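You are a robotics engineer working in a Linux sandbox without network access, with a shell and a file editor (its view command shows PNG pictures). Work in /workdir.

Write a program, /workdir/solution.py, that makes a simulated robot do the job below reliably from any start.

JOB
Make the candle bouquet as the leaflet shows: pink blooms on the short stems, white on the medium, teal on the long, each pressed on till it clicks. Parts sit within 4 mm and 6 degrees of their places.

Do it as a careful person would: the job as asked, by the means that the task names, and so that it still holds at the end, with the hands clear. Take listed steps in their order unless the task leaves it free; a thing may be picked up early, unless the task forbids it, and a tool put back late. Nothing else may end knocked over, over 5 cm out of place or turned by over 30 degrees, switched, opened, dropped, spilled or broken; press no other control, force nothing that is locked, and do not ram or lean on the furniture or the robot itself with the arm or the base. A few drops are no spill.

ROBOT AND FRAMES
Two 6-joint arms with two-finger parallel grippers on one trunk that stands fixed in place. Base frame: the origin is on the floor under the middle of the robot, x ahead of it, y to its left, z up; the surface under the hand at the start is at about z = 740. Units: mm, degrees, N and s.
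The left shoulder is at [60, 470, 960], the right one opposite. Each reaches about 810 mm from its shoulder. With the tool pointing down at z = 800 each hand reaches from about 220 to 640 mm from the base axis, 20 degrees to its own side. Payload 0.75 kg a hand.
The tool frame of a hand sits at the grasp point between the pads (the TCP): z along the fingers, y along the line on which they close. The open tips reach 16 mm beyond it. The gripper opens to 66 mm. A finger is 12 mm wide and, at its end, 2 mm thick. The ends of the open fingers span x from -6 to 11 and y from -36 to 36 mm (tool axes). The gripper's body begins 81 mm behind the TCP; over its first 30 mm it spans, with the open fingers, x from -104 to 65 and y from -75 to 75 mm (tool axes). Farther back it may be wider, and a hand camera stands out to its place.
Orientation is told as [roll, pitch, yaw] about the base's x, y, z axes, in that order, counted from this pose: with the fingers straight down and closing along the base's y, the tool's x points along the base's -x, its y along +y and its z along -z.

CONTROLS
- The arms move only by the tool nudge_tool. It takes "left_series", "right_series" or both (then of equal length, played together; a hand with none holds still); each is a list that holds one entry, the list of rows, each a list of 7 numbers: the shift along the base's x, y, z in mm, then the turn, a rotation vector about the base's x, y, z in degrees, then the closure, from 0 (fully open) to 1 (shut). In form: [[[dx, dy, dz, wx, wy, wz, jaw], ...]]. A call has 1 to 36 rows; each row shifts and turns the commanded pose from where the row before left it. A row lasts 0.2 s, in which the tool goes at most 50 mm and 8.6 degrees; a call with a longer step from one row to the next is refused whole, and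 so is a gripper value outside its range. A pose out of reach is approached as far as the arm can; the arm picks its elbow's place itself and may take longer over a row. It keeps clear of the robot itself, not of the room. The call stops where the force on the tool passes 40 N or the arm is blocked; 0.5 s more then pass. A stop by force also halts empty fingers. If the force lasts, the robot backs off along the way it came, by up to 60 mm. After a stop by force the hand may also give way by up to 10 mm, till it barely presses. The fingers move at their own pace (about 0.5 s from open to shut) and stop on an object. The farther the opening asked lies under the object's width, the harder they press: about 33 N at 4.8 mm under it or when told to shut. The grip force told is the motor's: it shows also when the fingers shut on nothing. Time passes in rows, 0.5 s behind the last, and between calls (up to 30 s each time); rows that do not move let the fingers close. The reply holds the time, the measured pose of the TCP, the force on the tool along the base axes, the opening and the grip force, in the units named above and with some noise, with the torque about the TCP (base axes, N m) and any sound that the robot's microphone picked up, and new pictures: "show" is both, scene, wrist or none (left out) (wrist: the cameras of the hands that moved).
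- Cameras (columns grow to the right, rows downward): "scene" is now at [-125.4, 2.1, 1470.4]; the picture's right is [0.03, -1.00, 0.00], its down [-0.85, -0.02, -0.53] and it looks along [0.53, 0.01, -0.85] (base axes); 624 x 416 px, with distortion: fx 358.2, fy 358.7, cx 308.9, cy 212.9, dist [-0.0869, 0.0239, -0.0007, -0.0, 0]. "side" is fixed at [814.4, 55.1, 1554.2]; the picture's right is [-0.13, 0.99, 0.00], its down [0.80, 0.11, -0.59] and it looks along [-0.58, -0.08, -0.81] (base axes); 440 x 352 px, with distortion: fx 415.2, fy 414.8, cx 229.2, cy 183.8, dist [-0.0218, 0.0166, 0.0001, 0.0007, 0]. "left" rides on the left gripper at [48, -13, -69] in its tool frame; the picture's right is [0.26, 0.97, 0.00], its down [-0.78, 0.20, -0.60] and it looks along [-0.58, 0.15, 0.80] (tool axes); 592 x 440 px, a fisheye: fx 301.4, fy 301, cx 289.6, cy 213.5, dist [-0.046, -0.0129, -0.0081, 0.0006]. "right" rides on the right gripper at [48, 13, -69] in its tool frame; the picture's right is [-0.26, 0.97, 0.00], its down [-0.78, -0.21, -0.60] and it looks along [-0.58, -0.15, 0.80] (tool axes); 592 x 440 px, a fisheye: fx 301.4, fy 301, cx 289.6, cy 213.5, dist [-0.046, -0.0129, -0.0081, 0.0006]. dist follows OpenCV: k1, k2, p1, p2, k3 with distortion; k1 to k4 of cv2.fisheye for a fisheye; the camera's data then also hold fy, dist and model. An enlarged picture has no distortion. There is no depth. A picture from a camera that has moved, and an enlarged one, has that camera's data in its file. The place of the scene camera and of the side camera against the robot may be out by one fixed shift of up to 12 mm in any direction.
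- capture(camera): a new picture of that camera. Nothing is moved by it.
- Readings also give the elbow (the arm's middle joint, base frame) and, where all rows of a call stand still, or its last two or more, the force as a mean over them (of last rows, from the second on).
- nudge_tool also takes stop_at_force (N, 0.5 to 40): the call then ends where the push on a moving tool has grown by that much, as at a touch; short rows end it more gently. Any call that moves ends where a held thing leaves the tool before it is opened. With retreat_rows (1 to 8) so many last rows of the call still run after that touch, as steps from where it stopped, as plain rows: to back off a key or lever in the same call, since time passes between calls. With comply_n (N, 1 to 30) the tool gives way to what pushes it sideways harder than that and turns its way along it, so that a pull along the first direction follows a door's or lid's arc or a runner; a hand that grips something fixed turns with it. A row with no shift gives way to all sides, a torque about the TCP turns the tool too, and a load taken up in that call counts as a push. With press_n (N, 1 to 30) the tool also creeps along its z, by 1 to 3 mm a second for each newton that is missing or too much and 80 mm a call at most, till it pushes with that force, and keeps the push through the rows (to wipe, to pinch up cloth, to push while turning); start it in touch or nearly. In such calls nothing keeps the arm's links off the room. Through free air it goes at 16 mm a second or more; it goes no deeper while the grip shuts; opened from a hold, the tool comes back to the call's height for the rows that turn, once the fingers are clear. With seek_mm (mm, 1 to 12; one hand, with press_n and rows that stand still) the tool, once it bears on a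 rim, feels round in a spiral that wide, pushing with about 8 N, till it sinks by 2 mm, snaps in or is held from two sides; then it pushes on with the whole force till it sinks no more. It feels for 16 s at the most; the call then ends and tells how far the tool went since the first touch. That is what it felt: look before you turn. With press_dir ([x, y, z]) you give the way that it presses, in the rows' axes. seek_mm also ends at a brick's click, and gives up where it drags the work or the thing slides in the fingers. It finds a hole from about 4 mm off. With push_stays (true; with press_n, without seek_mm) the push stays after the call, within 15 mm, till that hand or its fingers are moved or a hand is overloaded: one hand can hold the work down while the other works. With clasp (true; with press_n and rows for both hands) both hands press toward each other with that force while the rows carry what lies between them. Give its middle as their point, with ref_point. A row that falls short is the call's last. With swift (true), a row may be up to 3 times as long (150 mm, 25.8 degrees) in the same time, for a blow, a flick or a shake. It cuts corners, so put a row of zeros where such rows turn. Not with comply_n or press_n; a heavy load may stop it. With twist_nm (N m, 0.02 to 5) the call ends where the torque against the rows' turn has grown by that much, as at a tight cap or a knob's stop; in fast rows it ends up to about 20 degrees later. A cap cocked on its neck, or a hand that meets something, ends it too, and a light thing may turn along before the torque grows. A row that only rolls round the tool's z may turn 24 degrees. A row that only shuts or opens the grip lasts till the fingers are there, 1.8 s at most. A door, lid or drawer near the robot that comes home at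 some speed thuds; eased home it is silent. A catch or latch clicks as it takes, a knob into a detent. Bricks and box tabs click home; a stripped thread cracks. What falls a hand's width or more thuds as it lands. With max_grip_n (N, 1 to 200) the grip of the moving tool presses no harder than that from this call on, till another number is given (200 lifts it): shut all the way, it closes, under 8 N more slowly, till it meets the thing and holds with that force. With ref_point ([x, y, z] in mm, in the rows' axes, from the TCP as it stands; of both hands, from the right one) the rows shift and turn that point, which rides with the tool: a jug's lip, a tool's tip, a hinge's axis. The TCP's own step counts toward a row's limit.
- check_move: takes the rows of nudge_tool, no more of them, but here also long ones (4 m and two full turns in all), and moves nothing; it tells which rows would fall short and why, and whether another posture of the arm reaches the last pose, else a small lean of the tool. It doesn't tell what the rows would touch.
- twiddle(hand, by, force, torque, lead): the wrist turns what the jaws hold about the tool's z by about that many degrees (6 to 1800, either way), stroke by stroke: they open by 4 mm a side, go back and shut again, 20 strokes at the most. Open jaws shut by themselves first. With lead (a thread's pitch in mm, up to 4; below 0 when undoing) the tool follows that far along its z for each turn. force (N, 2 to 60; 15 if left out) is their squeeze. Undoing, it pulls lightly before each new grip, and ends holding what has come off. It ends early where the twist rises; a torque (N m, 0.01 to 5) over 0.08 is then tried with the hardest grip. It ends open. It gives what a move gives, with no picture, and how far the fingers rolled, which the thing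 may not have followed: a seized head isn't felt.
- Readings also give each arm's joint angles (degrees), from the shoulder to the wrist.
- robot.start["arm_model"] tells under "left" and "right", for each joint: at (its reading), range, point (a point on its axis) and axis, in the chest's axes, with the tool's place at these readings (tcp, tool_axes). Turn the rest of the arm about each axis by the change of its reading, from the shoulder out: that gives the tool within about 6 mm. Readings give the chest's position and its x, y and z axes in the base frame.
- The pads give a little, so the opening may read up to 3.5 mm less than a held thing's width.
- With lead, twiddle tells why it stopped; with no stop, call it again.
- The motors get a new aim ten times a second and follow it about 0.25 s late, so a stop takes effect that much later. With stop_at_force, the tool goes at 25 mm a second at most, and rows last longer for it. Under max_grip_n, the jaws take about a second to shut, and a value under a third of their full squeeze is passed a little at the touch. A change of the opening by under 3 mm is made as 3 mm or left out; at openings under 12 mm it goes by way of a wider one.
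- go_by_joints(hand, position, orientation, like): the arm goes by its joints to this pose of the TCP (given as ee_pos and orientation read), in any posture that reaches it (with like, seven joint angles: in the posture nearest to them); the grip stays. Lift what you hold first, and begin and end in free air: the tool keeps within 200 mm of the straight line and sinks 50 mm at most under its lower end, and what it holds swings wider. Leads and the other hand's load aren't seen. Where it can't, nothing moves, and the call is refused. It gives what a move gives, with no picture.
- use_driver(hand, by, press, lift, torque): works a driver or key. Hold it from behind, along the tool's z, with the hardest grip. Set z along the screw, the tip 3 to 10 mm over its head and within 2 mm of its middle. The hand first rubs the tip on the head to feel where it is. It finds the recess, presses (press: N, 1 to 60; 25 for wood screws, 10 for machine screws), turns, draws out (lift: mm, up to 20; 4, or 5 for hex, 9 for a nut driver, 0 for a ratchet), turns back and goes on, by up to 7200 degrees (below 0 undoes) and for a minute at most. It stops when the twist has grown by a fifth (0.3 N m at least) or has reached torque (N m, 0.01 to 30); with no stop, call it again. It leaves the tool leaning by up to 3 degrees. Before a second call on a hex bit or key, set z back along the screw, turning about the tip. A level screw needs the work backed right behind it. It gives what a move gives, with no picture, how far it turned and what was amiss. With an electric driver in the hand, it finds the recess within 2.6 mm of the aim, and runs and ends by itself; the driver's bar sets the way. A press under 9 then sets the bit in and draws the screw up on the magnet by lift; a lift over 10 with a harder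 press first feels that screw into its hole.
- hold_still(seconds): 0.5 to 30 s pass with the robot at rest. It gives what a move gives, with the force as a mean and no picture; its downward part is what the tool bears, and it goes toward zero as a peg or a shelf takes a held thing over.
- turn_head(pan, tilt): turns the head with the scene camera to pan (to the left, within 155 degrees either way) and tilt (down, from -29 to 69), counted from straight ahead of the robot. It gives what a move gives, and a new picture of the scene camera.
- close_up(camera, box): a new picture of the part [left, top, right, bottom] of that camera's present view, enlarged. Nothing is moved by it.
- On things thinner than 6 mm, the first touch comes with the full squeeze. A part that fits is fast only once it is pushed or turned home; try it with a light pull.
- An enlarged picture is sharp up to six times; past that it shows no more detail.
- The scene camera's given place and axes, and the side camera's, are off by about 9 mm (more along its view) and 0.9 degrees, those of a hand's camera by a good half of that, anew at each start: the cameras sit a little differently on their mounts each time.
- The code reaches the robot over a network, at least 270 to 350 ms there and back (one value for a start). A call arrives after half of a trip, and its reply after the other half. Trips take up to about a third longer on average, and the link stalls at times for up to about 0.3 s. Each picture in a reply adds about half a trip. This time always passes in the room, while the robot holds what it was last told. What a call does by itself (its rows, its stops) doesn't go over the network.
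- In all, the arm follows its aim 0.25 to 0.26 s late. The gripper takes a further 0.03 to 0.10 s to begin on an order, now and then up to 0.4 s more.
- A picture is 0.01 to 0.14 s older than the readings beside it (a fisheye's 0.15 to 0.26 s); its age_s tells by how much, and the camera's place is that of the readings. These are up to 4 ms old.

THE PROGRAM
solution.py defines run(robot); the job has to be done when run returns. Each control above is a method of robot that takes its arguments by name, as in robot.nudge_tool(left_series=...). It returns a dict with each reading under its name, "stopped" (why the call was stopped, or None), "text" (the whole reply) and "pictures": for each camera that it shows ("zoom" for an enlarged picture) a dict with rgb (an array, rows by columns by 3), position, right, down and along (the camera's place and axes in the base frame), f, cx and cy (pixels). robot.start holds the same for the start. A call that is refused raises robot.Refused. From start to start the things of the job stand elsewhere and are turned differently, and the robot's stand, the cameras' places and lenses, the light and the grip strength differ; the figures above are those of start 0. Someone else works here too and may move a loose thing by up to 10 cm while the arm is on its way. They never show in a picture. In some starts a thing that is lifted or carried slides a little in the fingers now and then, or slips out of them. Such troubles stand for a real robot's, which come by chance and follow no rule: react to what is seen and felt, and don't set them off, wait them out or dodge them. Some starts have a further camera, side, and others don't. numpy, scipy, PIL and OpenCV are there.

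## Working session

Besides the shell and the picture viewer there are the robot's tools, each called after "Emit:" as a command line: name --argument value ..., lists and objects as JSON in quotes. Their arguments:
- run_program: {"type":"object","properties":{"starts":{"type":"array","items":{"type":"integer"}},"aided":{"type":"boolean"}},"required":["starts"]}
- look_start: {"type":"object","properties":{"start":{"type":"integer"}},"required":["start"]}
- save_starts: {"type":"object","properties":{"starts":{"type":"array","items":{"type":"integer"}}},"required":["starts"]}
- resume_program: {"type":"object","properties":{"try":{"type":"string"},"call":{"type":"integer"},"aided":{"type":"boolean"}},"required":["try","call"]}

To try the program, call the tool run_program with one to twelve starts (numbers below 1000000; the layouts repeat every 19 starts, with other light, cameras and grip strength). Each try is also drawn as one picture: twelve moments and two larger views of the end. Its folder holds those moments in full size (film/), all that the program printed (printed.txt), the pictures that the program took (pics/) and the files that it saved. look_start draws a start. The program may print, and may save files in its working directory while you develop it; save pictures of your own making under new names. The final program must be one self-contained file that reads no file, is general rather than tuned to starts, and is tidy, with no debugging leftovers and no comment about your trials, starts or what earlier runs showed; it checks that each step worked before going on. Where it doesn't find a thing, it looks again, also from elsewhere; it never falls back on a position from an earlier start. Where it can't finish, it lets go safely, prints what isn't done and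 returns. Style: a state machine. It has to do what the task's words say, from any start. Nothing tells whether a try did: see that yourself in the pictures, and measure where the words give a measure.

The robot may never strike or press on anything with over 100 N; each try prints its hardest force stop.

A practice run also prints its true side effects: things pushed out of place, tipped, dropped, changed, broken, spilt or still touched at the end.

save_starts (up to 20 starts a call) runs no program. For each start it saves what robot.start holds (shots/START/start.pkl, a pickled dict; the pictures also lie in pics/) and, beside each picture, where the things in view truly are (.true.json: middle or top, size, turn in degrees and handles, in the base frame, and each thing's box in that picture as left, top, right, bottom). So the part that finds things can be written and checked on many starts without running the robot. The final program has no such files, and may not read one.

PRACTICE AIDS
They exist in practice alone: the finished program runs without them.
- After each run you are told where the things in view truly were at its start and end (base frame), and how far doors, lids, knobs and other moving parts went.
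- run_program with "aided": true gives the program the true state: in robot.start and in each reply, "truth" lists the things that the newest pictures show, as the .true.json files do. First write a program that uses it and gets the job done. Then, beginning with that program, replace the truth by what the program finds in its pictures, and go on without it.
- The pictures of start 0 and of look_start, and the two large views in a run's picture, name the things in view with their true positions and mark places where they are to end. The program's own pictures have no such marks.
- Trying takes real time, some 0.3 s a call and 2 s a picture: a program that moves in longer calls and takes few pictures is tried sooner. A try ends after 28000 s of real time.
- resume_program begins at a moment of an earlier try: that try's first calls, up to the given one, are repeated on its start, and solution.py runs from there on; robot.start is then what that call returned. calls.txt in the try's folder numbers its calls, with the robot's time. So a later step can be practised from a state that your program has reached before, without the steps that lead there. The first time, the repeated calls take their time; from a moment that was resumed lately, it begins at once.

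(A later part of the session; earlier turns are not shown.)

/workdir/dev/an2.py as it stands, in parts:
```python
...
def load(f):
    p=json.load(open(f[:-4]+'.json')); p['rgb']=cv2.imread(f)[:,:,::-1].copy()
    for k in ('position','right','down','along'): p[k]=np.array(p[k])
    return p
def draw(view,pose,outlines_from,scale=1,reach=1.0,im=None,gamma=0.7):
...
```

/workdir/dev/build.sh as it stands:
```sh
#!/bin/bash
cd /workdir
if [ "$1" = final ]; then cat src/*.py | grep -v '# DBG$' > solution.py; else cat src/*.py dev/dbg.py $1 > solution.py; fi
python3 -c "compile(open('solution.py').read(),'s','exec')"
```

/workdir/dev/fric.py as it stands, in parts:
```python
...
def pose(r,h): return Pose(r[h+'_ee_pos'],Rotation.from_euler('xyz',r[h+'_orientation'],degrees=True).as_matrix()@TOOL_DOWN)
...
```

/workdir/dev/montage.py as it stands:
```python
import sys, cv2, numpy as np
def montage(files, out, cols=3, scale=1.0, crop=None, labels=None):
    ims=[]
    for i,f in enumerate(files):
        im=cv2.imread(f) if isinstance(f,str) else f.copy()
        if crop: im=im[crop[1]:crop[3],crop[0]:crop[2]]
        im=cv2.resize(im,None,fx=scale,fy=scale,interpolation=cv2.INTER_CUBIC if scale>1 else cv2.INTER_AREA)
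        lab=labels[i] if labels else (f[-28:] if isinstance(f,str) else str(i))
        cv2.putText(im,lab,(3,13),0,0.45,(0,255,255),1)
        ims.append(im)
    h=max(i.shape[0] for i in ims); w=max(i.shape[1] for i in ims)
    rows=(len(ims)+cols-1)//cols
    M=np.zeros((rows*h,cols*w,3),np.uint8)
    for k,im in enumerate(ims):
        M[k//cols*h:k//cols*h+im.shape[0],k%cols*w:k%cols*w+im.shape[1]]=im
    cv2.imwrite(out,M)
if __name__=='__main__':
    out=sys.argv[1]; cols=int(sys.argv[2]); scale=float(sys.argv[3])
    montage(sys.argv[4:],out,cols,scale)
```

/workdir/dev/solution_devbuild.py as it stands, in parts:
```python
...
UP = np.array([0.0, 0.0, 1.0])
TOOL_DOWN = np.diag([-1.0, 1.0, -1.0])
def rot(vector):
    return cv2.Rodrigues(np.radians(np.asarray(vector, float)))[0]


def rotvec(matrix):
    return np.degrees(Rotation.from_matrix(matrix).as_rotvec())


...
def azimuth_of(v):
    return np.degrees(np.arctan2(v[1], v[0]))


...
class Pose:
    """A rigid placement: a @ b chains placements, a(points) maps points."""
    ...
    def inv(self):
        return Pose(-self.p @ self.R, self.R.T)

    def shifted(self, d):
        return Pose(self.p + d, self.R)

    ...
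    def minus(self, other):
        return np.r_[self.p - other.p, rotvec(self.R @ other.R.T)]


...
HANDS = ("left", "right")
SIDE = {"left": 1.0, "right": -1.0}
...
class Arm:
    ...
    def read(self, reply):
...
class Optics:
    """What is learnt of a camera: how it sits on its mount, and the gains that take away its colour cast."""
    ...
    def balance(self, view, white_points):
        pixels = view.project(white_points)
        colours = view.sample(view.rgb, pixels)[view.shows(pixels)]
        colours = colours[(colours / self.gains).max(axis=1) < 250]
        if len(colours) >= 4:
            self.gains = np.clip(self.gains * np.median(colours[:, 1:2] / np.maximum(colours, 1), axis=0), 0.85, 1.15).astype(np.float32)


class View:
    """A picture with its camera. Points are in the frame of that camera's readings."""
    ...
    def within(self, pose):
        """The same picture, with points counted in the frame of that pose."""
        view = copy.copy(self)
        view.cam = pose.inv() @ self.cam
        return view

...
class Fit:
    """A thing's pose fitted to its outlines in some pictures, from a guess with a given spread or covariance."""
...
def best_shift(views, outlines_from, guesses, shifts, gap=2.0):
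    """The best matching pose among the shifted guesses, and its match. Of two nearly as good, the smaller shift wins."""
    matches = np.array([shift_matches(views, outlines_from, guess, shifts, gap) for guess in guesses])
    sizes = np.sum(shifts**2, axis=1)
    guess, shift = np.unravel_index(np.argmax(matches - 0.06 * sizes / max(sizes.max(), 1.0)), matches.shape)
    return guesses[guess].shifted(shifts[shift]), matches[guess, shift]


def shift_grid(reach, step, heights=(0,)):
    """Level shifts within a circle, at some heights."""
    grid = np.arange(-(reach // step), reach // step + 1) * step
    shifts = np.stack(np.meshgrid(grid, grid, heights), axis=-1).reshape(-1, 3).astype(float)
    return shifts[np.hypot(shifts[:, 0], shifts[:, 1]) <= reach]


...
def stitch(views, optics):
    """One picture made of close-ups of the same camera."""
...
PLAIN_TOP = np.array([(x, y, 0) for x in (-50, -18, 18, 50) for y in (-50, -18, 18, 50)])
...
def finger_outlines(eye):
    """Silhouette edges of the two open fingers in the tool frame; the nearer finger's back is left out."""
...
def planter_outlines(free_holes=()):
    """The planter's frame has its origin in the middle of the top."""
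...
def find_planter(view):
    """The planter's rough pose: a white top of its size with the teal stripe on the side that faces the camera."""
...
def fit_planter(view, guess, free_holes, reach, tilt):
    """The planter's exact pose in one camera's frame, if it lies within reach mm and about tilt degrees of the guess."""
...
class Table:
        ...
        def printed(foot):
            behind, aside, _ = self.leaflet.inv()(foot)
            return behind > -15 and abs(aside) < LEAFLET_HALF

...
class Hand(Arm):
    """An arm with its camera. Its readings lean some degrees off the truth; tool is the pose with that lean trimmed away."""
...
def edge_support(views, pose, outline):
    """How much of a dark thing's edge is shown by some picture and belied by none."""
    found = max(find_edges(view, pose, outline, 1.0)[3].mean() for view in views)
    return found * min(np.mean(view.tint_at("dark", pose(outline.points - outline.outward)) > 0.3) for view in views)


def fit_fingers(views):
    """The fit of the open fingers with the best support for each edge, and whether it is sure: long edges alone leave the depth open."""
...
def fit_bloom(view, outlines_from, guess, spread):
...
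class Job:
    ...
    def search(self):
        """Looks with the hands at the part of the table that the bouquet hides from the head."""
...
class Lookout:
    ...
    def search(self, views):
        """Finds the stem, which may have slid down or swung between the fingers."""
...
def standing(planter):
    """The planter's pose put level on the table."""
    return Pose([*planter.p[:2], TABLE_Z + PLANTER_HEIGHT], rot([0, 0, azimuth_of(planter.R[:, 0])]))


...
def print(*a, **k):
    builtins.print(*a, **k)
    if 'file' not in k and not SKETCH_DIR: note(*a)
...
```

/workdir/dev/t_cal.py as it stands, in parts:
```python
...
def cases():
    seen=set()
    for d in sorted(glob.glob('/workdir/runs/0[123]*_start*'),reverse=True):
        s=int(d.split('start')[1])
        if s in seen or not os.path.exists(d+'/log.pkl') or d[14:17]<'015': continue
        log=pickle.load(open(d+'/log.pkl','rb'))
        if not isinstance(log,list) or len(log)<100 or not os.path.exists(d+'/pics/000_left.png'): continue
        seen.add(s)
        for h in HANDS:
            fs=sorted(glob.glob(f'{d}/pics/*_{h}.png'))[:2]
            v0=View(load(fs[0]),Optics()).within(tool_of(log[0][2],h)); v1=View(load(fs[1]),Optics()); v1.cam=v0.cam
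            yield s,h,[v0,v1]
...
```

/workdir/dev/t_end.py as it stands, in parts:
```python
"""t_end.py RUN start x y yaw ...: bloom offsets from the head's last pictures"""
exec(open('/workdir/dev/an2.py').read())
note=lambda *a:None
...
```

View /tmp/m.png

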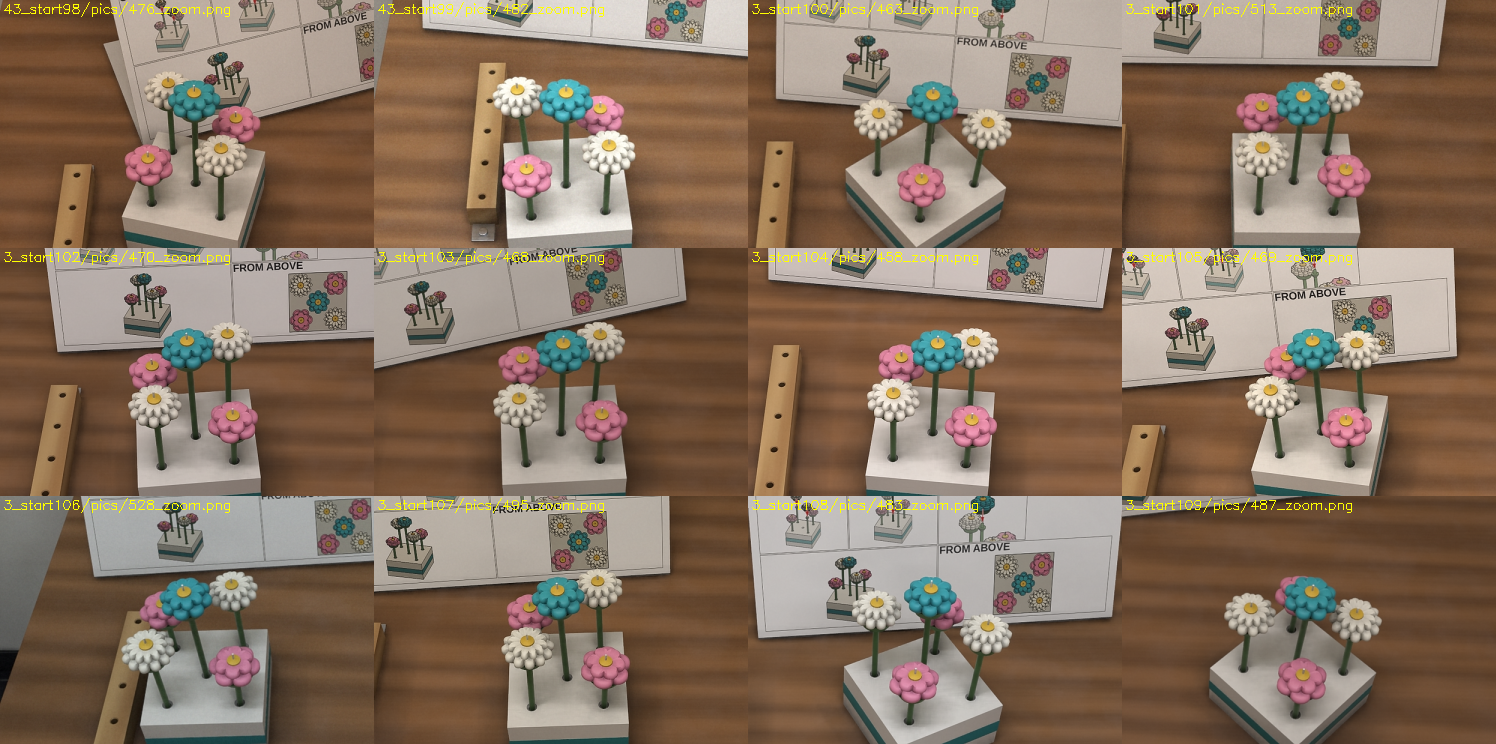

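```bash
cd /workdir && cat > dev/t_c106.py <<'E'
exec(open('/workdir/dev/an2.py').read())
note=lambda *a:None
sketch=lambda *a:None
d='/workdir/runs/043_start106/pics/'
CAM=None
def tool_view(f,hand):
    p=load(f); v=View(p,Optics()); s=SIDE[hand]
    R=np.array([[0.26*s,0.97,0],[-0.78,0.205*s,-0.6],[-0.58,0.15*s,0.8]]).T; U,_,Vt=np.linalg.svd(R)
    v.cam=Pose([48,-13*s,-69],U@Vt); return v
vs=[tool_view(d+f,'left') for f in ('000_left.png','015_left.png','030_left.png','044_left.png')]
ims=[]
for n in (2,3,4):
    fit,sure=fit_fingers(vs[:n])
    print(n,fit.pose.minus(Pose()),fit.count,fit.share,sure,[round(edge_support(vs[:n],fit.pose,o),2) for o in finger_outlines(fit.pose.inv()(vs[0].cam.p))])
for i,v in enumerate(vs): cv2.imwrite(f'/tmp/c{i}.png',draw(v,fit.pose,finger_outlines))
E
python3 dev/t_c106.py; python3 dev/montage.py /tmp/m.png 3 0.8 /tmp/c0.png /tmp/c1.png /tmp/c3.png runs/043_start106/pics/016_zoom.png runs/043_start106/pics/031_zoom.png runs/043_start106/pics/046_zoom.png
```

```text
2 [ 2.53 -5.34 -2.3   0.16 -0.18 -0.26] 111 0.8671875 True [np.float64(1.0), np.float64(1.0), np.float64(1.0), np.float64(1.0), np.float64(1.0)]
3 [ 2.48 -5.36 -2.21  0.14 -0.22 -0.28] 170 0.8854166666666666 True [np.float64(1.0), np.float64(1.0), np.float64(1.0), np.float64(1.0), np.float64(1.0)]
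4 [ 2.46 -5.36 -2.21  0.13 -0.25 -0.29] 231 0.90234375 True [np.float64(1.0), np.float64(1.0), np.float64(1.0), np.float64(1.0), np.float64(1.0)]
```

View /tmp/m.png

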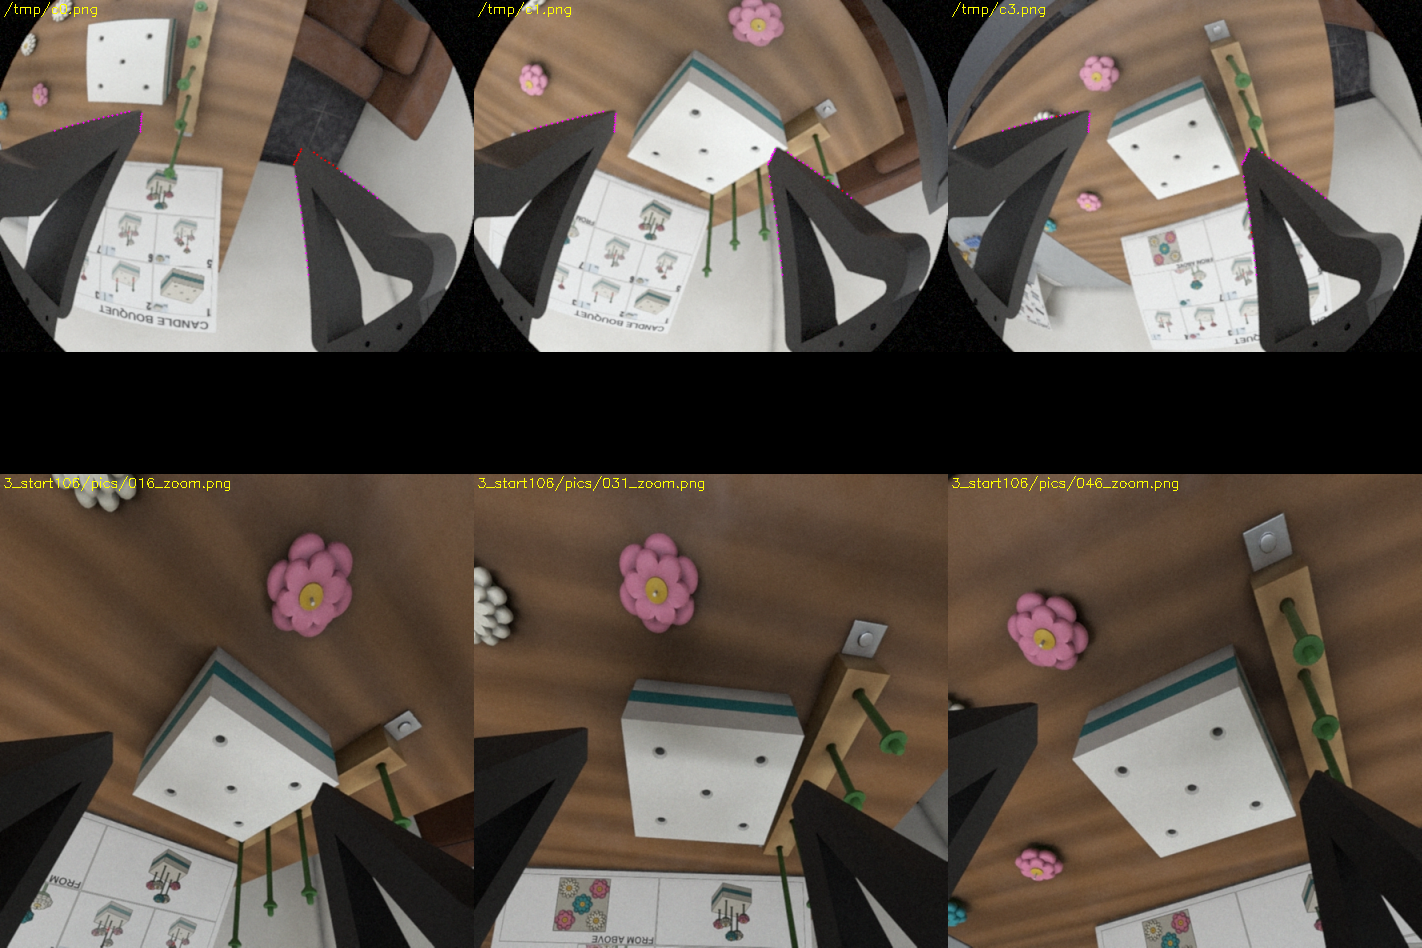

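```bash
cd /workdir && cat >> dev/t_c106.py <<'E'
op=Optics(); op.mount=vs[0].cam.inv()@fit.pose.inv()@vs[0].cam
ho=Optics(); P=Pose([393,165,800],rot([0,0,-88]))
seen=fit_planter(View(load(d+'007_zoom.png'),ho),P,range(5),34,1.5); print('head',seen.minus(P))
G=Pose([*seen.p[:2],800],rot([0,0,azimuth_of(seen.R[:,0])]))
note=lambda *a:print('   ',*a)
for f in ('016','031','046'):
    v=View(load(d+f+'_zoom.png'),op)
    for reach in (60,90):
        s=fit_planter(v,G,range(5),reach,3.0); print(f,reach,s and s.minus(G))
E
python3 dev/t_c106.py | tail -13; grep -h "offset" runs/0[234]*_start*/notes.txt | python3 -c "
import sys,re,numpy as np
v=np.array([np.array(re.search(r'\[([^\]]*)\] \[',l[l.index('offset'):])[1].split(),float) for l in sys.stdin])
r=np.linalg.norm(v,axis=1); print(len(r),np.sort(r)[::-1][:14].round(0),np.median(r)); print(np.sort(np.abs(v[:,2]))[::-1][:10])"
```

```text
head [-6.42  3.36 22.09  0.69 -0.39  0.47]
    planter [ 2.7   1.24 -3.34 -0.69  0.96 -0.59] 176 0.7927927927927928
016 60 [ 2.17  4.27 -1.61 -0.65  0.98  3.41]
    planter [ 2.7   1.24 -3.34 -0.69  0.96 -0.59] 176 0.7927927927927928
016 90 [ 2.17  4.27 -1.61 -0.65  0.98  3.41]
    planter [ 3.44 -0.23 -3.25 -0.6   1.38 -0.58] 200 0.9852216748768473
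031 60 [ 4.81  2.62 -1.68 -0.56  1.4   3.42]
    planter [ 3.44 -0.23 -3.25 -0.6   1.38 -0.58] 200 0.9852216748768473
031 90 [ 4.81  2.62 -1.68 -0.56  1.4   3.42]
    planter [ 2.78 -3.27 -3.42 -0.74  1.5  -0.76] 159 0.99375
046 60 [ 6.35  0.77 -1.96 -0.69  1.53  3.24]
    planter [ 2.78 -3.27 -3.42 -0.74  1.5  -0.76] 159 0.99375
046 90 [ 6.35  0.77 -1.96 -0.69  1.53  3.24]
142 [39. 37. 35. 33. 33. 32. 32. 30. 30. 29. 29. 29. 29. 28.] 15.307880860842399
[12.89 12.32 12.17 12.16 12.03 10.94 10.78 10.43  9.49  9.45]
```

```bash
cd /workdir && cat >> dev/t_c106.py <<'E'
print('--- as in the run')
ho=Optics(); V=lambda n:View(load(d+n+'.png'),ho)
g=find_planter(stitch([V('005_zoom'),V('006_zoom')],ho)); print('rough',g.p,azimuth_of(g.R[:,0]))
seen=fit_planter(V('007_zoom'),g,range(5),14,1.0); print('seen',seen.p,rotvec(seen.R)); G=standing(seen)
for f in ('016','031','046'):
    v=View(load(d+f+'_zoom.png'),op)
    s=fit_planter(v,G,range(5),60,3.0); print(f,s and s.minus(G))
cv2.imwrite('/tmp/c0.png',draw(V('007_zoom'),seen,planter_outlines(range(5))))
E
python3 dev/t_c106.py | tail -10
```

```text
--- as in the run
rough [402. 176. 800.] 3.0000000000000004
    planter [-7.08 -4.83 11.26  0.72 -0.38 -0.52] 180 1.0
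seen [386.56 168.34 822.12] [ 0.71 -0.4   2.48]
    planter [ 2.71  1.24 -3.31 -0.69  0.97 -0.6 ] 177 0.7937219730941704
016 [ 2.18  4.28 -1.58 -0.66  0.99  3.4 ]
    planter [ 3.45 -0.2  -3.26 -0.62  1.38 -0.59] 200 0.9852216748768473
031 [ 4.83  2.65 -1.68 -0.57  1.4   3.41]
    planter [ 2.78 -3.25 -3.39 -0.73  1.51 -0.75] 159 0.99375
046 [ 6.36  0.79 -1.93 -0.67  1.53  3.25]
```

View /tmp/c0.png

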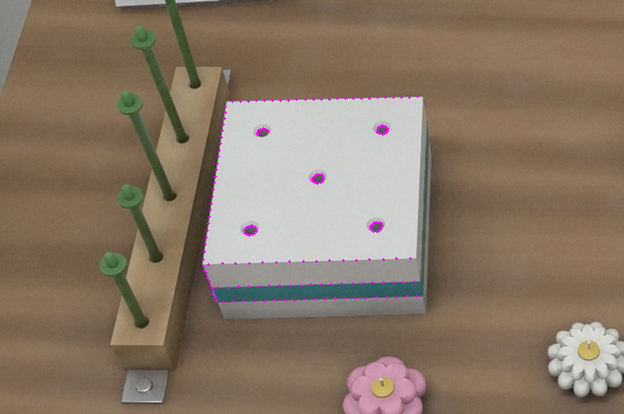

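Emit:
save_starts --starts '[106]'

```text
shots/106: start.pkl, pics/000_scene.true.json, pics/000_right.true.json, pics/000_left.true.json, pics/000_side.true.json
```

```bash
cd /workdir && cat > dev/t_c106b.py <<'E'
exec(open('/workdir/dev/an2.py').read())
note=lambda *a:None
sketch=lambda *a:None
d='/workdir/runs/043_start106/pics/'
class R: start=pickle.load(open('/workdir/shots/106/start.pkl','rb'))
h=Hand(R,'left'); print(h.lens.cam.p,h.lens.cam.R.T)
vs=[h.lens]
for f in ('015','030','044'):
    v=View(load(d+f+'_left.png'),Optics()); v.cam=h.lens.cam; vs.append(v)
for n in (2,3,4):
    fit,sure=fit_fingers(vs[:n])
    print(n,fit.pose.minus(Pose()),fit.count,fit.share,sure,np.array([edge_support(vs[:n],fit.pose,o) for o in finger_outlines(fit.pose.inv()(vs[0].cam.p))]))
E
python3 dev/t_c106b.py
```

```text
[ 47.96 -14.   -68.66] [[ 0.26  0.97 -0.  ]
 [-0.77  0.2  -0.6 ]
 [-0.58  0.15  0.8 ]]
2 [ 2.51 -6.16 -1.96  0.09 -0.17 -0.23] 111 0.8671875 True [1. 1. 1. 1. 1.]
3 [ 2.46 -6.18 -1.88  0.05 -0.2  -0.26] 170 0.8854166666666666 True [1. 1. 1. 1. 1.]
4 [ 2.45 -6.19 -1.88  0.03 -0.23 -0.27] 231 0.90234375 True [1. 1. 1. 1. 1.]
```

```bash
cd /workdir && cat > dev/t_lens.py <<'E'
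exec(open('/workdir/dev/an2.py').read())
def pose(r,h): return Pose(r[h+'_ee_pos'],Rotation.from_euler('xyz',r[h+'_orientation'],degrees=True).as_matrix()@TOOL_DOWN)
def cam(p): return Pose(p['position'],np.array([p['right'],p['down'],p['along']]).T)
S,C={h:[] for h in HANDS},{h:[] for h in HANDS}
for d in sorted(glob.glob('/workdir/runs/0[34]*_start*')):
    try: log=pickle.load(open(d+'/log.pkl','rb'))
    except Exception: continue
    if len(log)<300: continue
    last=log[0][2]
    for h in HANDS: S[h].append(pose(last,h).inv()@cam(last['pictures'][h]))
    for n,k,r in log[1:]:
        if isinstance(r,str): continue
        if n=='nudge_tool': mine=globals().setdefault('M',{}); mine[next(x for x in k if x.endswith('series'))[:-7]]=r
        if n in('capture','close_up') and k['camera'] in HANDS:
            h=k['camera']; C[h].append(pose(M[h],h).inv()@cam(list(r['pictures'].values())[0])); keys=list(r)
print(keys)
for h in HANDS:
    ref=C[h][0]
    for n,L in (('start',S[h]),('later',C[h])):
        X=np.array([np.r_[p.p,p.minus(ref)[3:]] for p in L]); m=np.median(X,0)
        print(h,n,len(L),'median',m,'sd',X.std(0),'max',np.abs(X-m).max(0),'99%',np.percentile(np.abs(X-m),99,axis=0))
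E
python3 dev/t_lens.py
```

```text
['stopped', 'text', '2.26 times; it has an f, cx and cy of its own', 'truth', 'pictures']
left start 38 median [ 47.8  -13.71 -68.94   0.    -0.05  -0.03] sd [0.68 0.26 0.98 0.05 0.07 0.06] max [4.05 1.37 5.98 0.11 0.18 0.15] 99% [2.84 0.97 4.15 0.1  0.18 0.14]
left later 1333 median [ 47.83 -13.7  -68.9    0.02  -0.05  -0.03] sd [0.79 0.28 1.09 0.06 0.06 0.07] max [4.56 1.85 6.28 0.24 0.26 0.39] 99% [4.2  1.2  5.93 0.16 0.17 0.2 ]
right start 38 median [ 48.62  12.13 -71.16  -0.01   0.07  -0.03] sd [0.19 0.17 0.16 0.05 0.07 0.07] max [0.55 0.35 0.59 0.12 0.18 0.19] 99% [0.5  0.35 0.49 0.11 0.18 0.19]
right later 2453 median [ 48.56  12.11 -71.08   0.     0.04  -0.04] sd [0.22 0.22 0.2  0.08 0.06 0.07] max [1.26 1.31 1.38 0.4  0.36 0.34] 99% [0.71 0.71 0.63 0.2  0.17 0.22]
```

```bash
cd /workdir && cat src/a_head.py > solution.py && cat >> solution.py <<'E'
def run(robot):
    r=robot.start
    pose=Pose(r['left_ee_pos'],Rotation.from_euler('xyz',r['left_orientation'],degrees=True).as_matrix()@TOOL_DOWN)
    for _ in range(2):
        p=robot.capture(camera='left')['pictures']['left']
        c=pose.inv()@Pose(p['position'],np.array([p['right'],p['down'],p['along']]).T)
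        print(c.p.round(2),c.R.T.round(3).tolist(),p.get('age_s'))
E
```

```text
(no output)
```

Emit:
resume_program --try "043_start106" --call 11

```text
start 106: the program ran to its end; ended at 25 s after 2 calls; force stops 0; side effects: none; picture: runs/045_start106/film.png
truly, at the start (base frame, mm): planter block middle [393.0, 165.0, 770.0], turned -88.0 degrees; short stem middle [310.0, 260.0, 792.0], turned -90.0 degrees; short stem middle [355.0, 260.0, 792.0], turned -90.0 degrees; medium stem middle [399.0, 260.0, 807.0], turned -90.0 degrees; medium stem middle [446.0, 261.0, 807.0], turned -90.0 degrees; long stem middle [492.0, 259.0, 822.0], turned -90.0 degrees; pink bloom candle middle [272.0, 119.0, 753.0], turned 57.0 degrees; pink bloom candle middle [465.0, -46.0, 753.0], turned -68.0 degrees; white bloom candle middle [296.0, 4.0, 753.0], turned 78.0 degrees; white bloom candle middle [351.0, -90.0, 753.0], turned -46.0 degrees; teal bloom candle middle [500.0, -220.0, 753.0], turned -62.0 degrees; bouquet leaflet middle [698.0, 136.0, 873.0], turned -85.0 degrees
truly, at the end (base frame, mm): planter block middle [393.0, 165.0, 770.0], turned -88.0 degrees; short stem middle [310.0, 260.0, 792.0], turned -90.0 degrees; short stem middle [355.0, 260.0, 792.0], turned -90.0 degrees; medium stem middle [399.0, 260.0, 807.0], turned -90.0 degrees; medium stem middle [446.0, 261.0, 807.0], turned -90.0 degrees; long stem middle [492.0, 259.0, 822.0], turned -90.0 degrees; pink bloom candle middle [272.0, 119.0, 753.0], turned 57.0 degrees; pink bloom candle middle [465.0, -46.0, 753.0], turned -68.0 degrees; white bloom candle middle [296.0, 4.0, 753.0], turned 78.0 degrees; white bloom candle middle [351.0, -90.0,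 753.0], turned -46.0 degrees; teal bloom candle middle [500.0, -220.0, 753.0], turned -62.0 degrees; bouquet leaflet middle [698.0, 136.0, 873.0], turned -85.0 degrees; silicone plug middle [500.0, -613.0, 753.0], turned -90.0 degrees
[ 47.82 -14.91 -69.12] [[0.258, 0.966, 0.003], [-0.773, 0.208, -0.599], [-0.579, 0.152, 0.801]] 0.193
[ 47.82 -14.91 -69.12] [[0.258, 0.966, 0.003], [-0.773, 0.208, -0.599], [-0.579, 0.152, 0.801]] 0.204
```

```bash
cd /workdir && cat >> dev/t_c106b.py <<'E'
vs[1].cam=vs[1].cam.shifted([-0.14,-0.91,-0.46])
fit,sure=fit_fingers(vs[:2]); print('crept',fit.pose.minus(Pose()),sure,np.array([edge_support(vs[:2],fit.pose,o) for o in finger_outlines(fit.pose.inv()(vs[0].cam.p))]))
E
python3 dev/t_c106b.py | tail -1
cat > dev/t_lean2.py <<'E'
exec(open('/workdir/dev/an2.py').read())
note=lambda *a:None
sketch=lambda *a:None
out=[]
for d in sorted(glob.glob('/workdir/runs/0[1234]*_start*'))[int(sys.argv[1])::2]:
    try: log=pickle.load(open(d+'/log.pkl','rb'))
    except Exception: continue
    if not isinstance(log,list) or len(log)<380 or 'finished' not in open(d+'/printed.txt').read(): continue
    T=[r['truth'] for n,k,r in log if isinstance(r,dict) and r.get('truth')]
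    if not T or sum(n=='turn_head' for n,k,r in log)>1: continue
    T0=max(T[:6],key=len); T=max(T[-4:],key=len)
    zs=sorted(glob.glob(d+'/pics/*_zoom.png'))
    pl=lambda T:[Pose([*b['centre'][:2],800],rot([0,0,b['yaw']])) for b in T if b['name'].startswith('planter')][0]
    op=Optics(); v=View(load(zs[2]),op); seen=fit_planter(v,pl(T0),range(5),34,1.5)
    if seen is None: continue
    seen=fit_planter(v,seen,range(5),0,1.5); op.balance(v,seen(PLAIN_TOP))
    op.mount=v.cam.inv()@standing(seen)@seen.inv()@v.cam; G=standing(seen)
    v,w=View(load(zs[-4]),op),View(load(zs[-1]),op)
    true=np.array([t for t in T if t['name'].startswith('teal')][0]['centre'][:2])-pl(T).p[:2]; row=[true]
    for tilt in (1.0,0.3,0.1):
        s=fit_planter(v,G,[],14,tilt)
        if s is None: break
        u=w.within(s@standing(s).inv()); seat=standing(s).p+105*UP
        g,m=best_shift([u],disc_outlines,[Pose(seat)],shift_grid(7,0.5),gap=0.8)
        fit=fit_bloom(u,disc_outlines,g,[3,3,0.01,0.01,0.01,0.01]); row.append((fit.pose.p-seat)[:2]*0.92)
    else: out.append(row+[[fit.share,m]])
pickle.dump(out,open(f'/tmp/lean{sys.argv[1]}.pkl','wb'))
E
(python3 dev/t_lean2.py 0 & python3 dev/t_lean2.py 1; wait); python3 - <<'E'
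import pickle,numpy as np
O=np.array(pickle.load(open('/tmp/lean0.pkl','rb'))+pickle.load(open('/tmp/lean1.pkl','rb')))
print(len(O),'share/match min',O[:,4].min(0))
for k in (1,2,3): e=O[:,k]-O[:,0]; print(k,'bias',e.mean(0).round(2),'sd',e.std(0).round(2),'max',np.abs(e).max(0).round(1))
E
```

```text
crept [ 2.33 -7.1  -2.35  0.04 -0.13 -0.24] True [1.   1.   0.94 0.94 1.  ]
81 share/match min [0.59459459 0.70476295]
1 bias [0.5  0.02] sd [0.73 0.42] max [2.2 1.1]
2 bias [ 0.52 -0.04] sd [0.72 0.38] max [2.2 1.1]
3 bias [ 0.54 -0.07] sd [0.69 0.39] max [2.2 1.1]
```

```bash
cd /workdir && python3 - <<'E'
s=open('dev/t_lean2.py').read()
a=s.index("    for tilt in (1.0"); b=s.index("    else: out.append")
s=s[:a]+'''    s0=fit_planter(v,G,[],14,1.0)
    if s0 is None: continue
    for mode in range(3):
        if mode==0: s=Fit([v],planter_outlines(),s0,[12,12,12,1,1,4],[2,1.2,1,0.8]).pose
        elif mode==1: s=Fit([v],planter_outlines(),standing(s0),[3,3,0.01,0.01,0.01,1],[3,2,1.2,0.8]).pose
        else: s=Fit([w],planter_outlines(),standing(s0),[3,3,0.01,0.01,0.01,1],[3,2,1.2,0.8]).pose
        u=w.within(s@standing(s).inv()); seat=standing(s).p+105*UP
        g,m=best_shift([u],disc_outlines,[Pose(seat)],shift_grid(7,0.5),gap=0.8)
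        fit=fit_bloom(u,disc_outlines,g,[3,3,0.01,0.01,0.01,0.01]); row.append((fit.pose.p-seat)[:2]*0.92)
'''+s[b:]
open('dev/t_lean2.py','w').write(s)
E
(python3 dev/t_lean2.py 0 & python3 dev/t_lean2.py 1; wait); python3 - <<'E'
import pickle,numpy as np
O=np.array(pickle.load(open('/tmp/lean0.pkl','rb'))+pickle.load(open('/tmp/lean1.pkl','rb')))
print(len(O),'share/match min',O[:,4].min(0))
for k in (1,2,3): e=O[:,k]-O[:,0]; print(k,'bias',e.mean(0).round(2),'sd',e.std(0).round(2),'max',np.abs(e).max(0).round(1))
E
echo "Job.survey = lambda self: State.DONE" > dev/stop.py; dev/build.sh dev/stop.py
```

```text
81 share/match min [0.59459459 0.70232165]
1 bias [0.5  0.04] sd [0.74 0.45] max [2.2 1.5]
2 bias [ 0.54 -0.07] sd [0.7  0.38] max [2.2 1.1]
3 bias [ 0.52 -0.07] sd [0.69 0.39] max [2.2 1.1]
```

Emit:
run_program --starts '[106]' --aided true

```text
start 106: the program ran to its end; ended at 51 s after 21 calls; force stops 0; side effects: none; picture: runs/046_start106/film.png
truly, at the start (base frame, mm): planter block middle [393.0, 165.0, 770.0], turned -88.0 degrees; short stem middle [310.0, 260.0, 792.0], turned -90.0 degrees; short stem middle [355.0, 260.0, 792.0], turned -90.0 degrees; medium stem middle [399.0, 260.0, 807.0], turned -90.0 degrees; medium stem middle [446.0, 261.0, 807.0], turned -90.0 degrees; long stem middle [492.0, 259.0, 822.0], turned -90.0 degrees; pink bloom candle middle [272.0, 119.0, 753.0], turned 57.0 degrees; pink bloom candle middle [465.0, -46.0, 753.0], turned -68.0 degrees; white bloom candle middle [296.0, 4.0, 753.0], turned 78.0 degrees; white bloom candle middle [351.0, -90.0, 753.0], turned -46.0 degrees; teal bloom candle middle [500.0, -220.0, 753.0], turned -62.0 degrees; bouquet leaflet middle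 [698.0, 136.0, 873.0], turned -85.0 degrees
truly, at the end (base frame, mm): planter block middle [393.0, 165.0, 770.0], turned -88.0 degrees; short stem middle [310.0, 260.0, 792.0], turned -90.0 degrees; short stem middle [355.0, 260.0, 792.0], turned -90.0 degrees; medium stem middle [399.0, 260.0, 807.0], turned -90.0 degrees; medium stem middle [446.0, 261.0, 807.0], turned -90.0 degrees; long stem middle [492.0, 259.0, 822.0], turned -90.0 degrees; pink bloom candle middle [272.0, 119.0, 753.0], turned 57.0 degrees; pink bloom candle middle [465.0, -46.0, 753.0], turned -68.0 degrees; white bloom candle middle [296.0, 4.0, 753.0], turned 78.0 degrees; white bloom candle middle [351.0, -90.0, 753.0], turned -46.0 degrees; teal bloom candle middle [500.0, -220.0, 753.0], turned -62.0 degrees; silicone plug middle [500.0, -613.0, 753.0], turned -90.0 degrees
cpu 5 calls 21 time 50.5
```

```bash
cd /workdir && cp dev/solution_final_v10.py solution.py && wc -l solution.py src/*.py && cat dev/build.sh
```

```text
  1908 solution.py
    90 src/a_head.py
   169 src/b_arm.py
   281 src/c_vision.py
   145 src/d_parts.py
    96 src/e_scene.py
   343 src/f_plan.py
   263 src/g_eyes.py
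   553 src/h_job.py
  3848 total
#!/bin/bash
cd /workdir
if [ "$1" = final ]; then cat src/*.py | grep -v '# DBG$' > solution.py; else cat src/*.py dev/dbg.py $1 > solution.py; fi
python3 -c "compile(open('solution.py').read(),'s','exec')"
```

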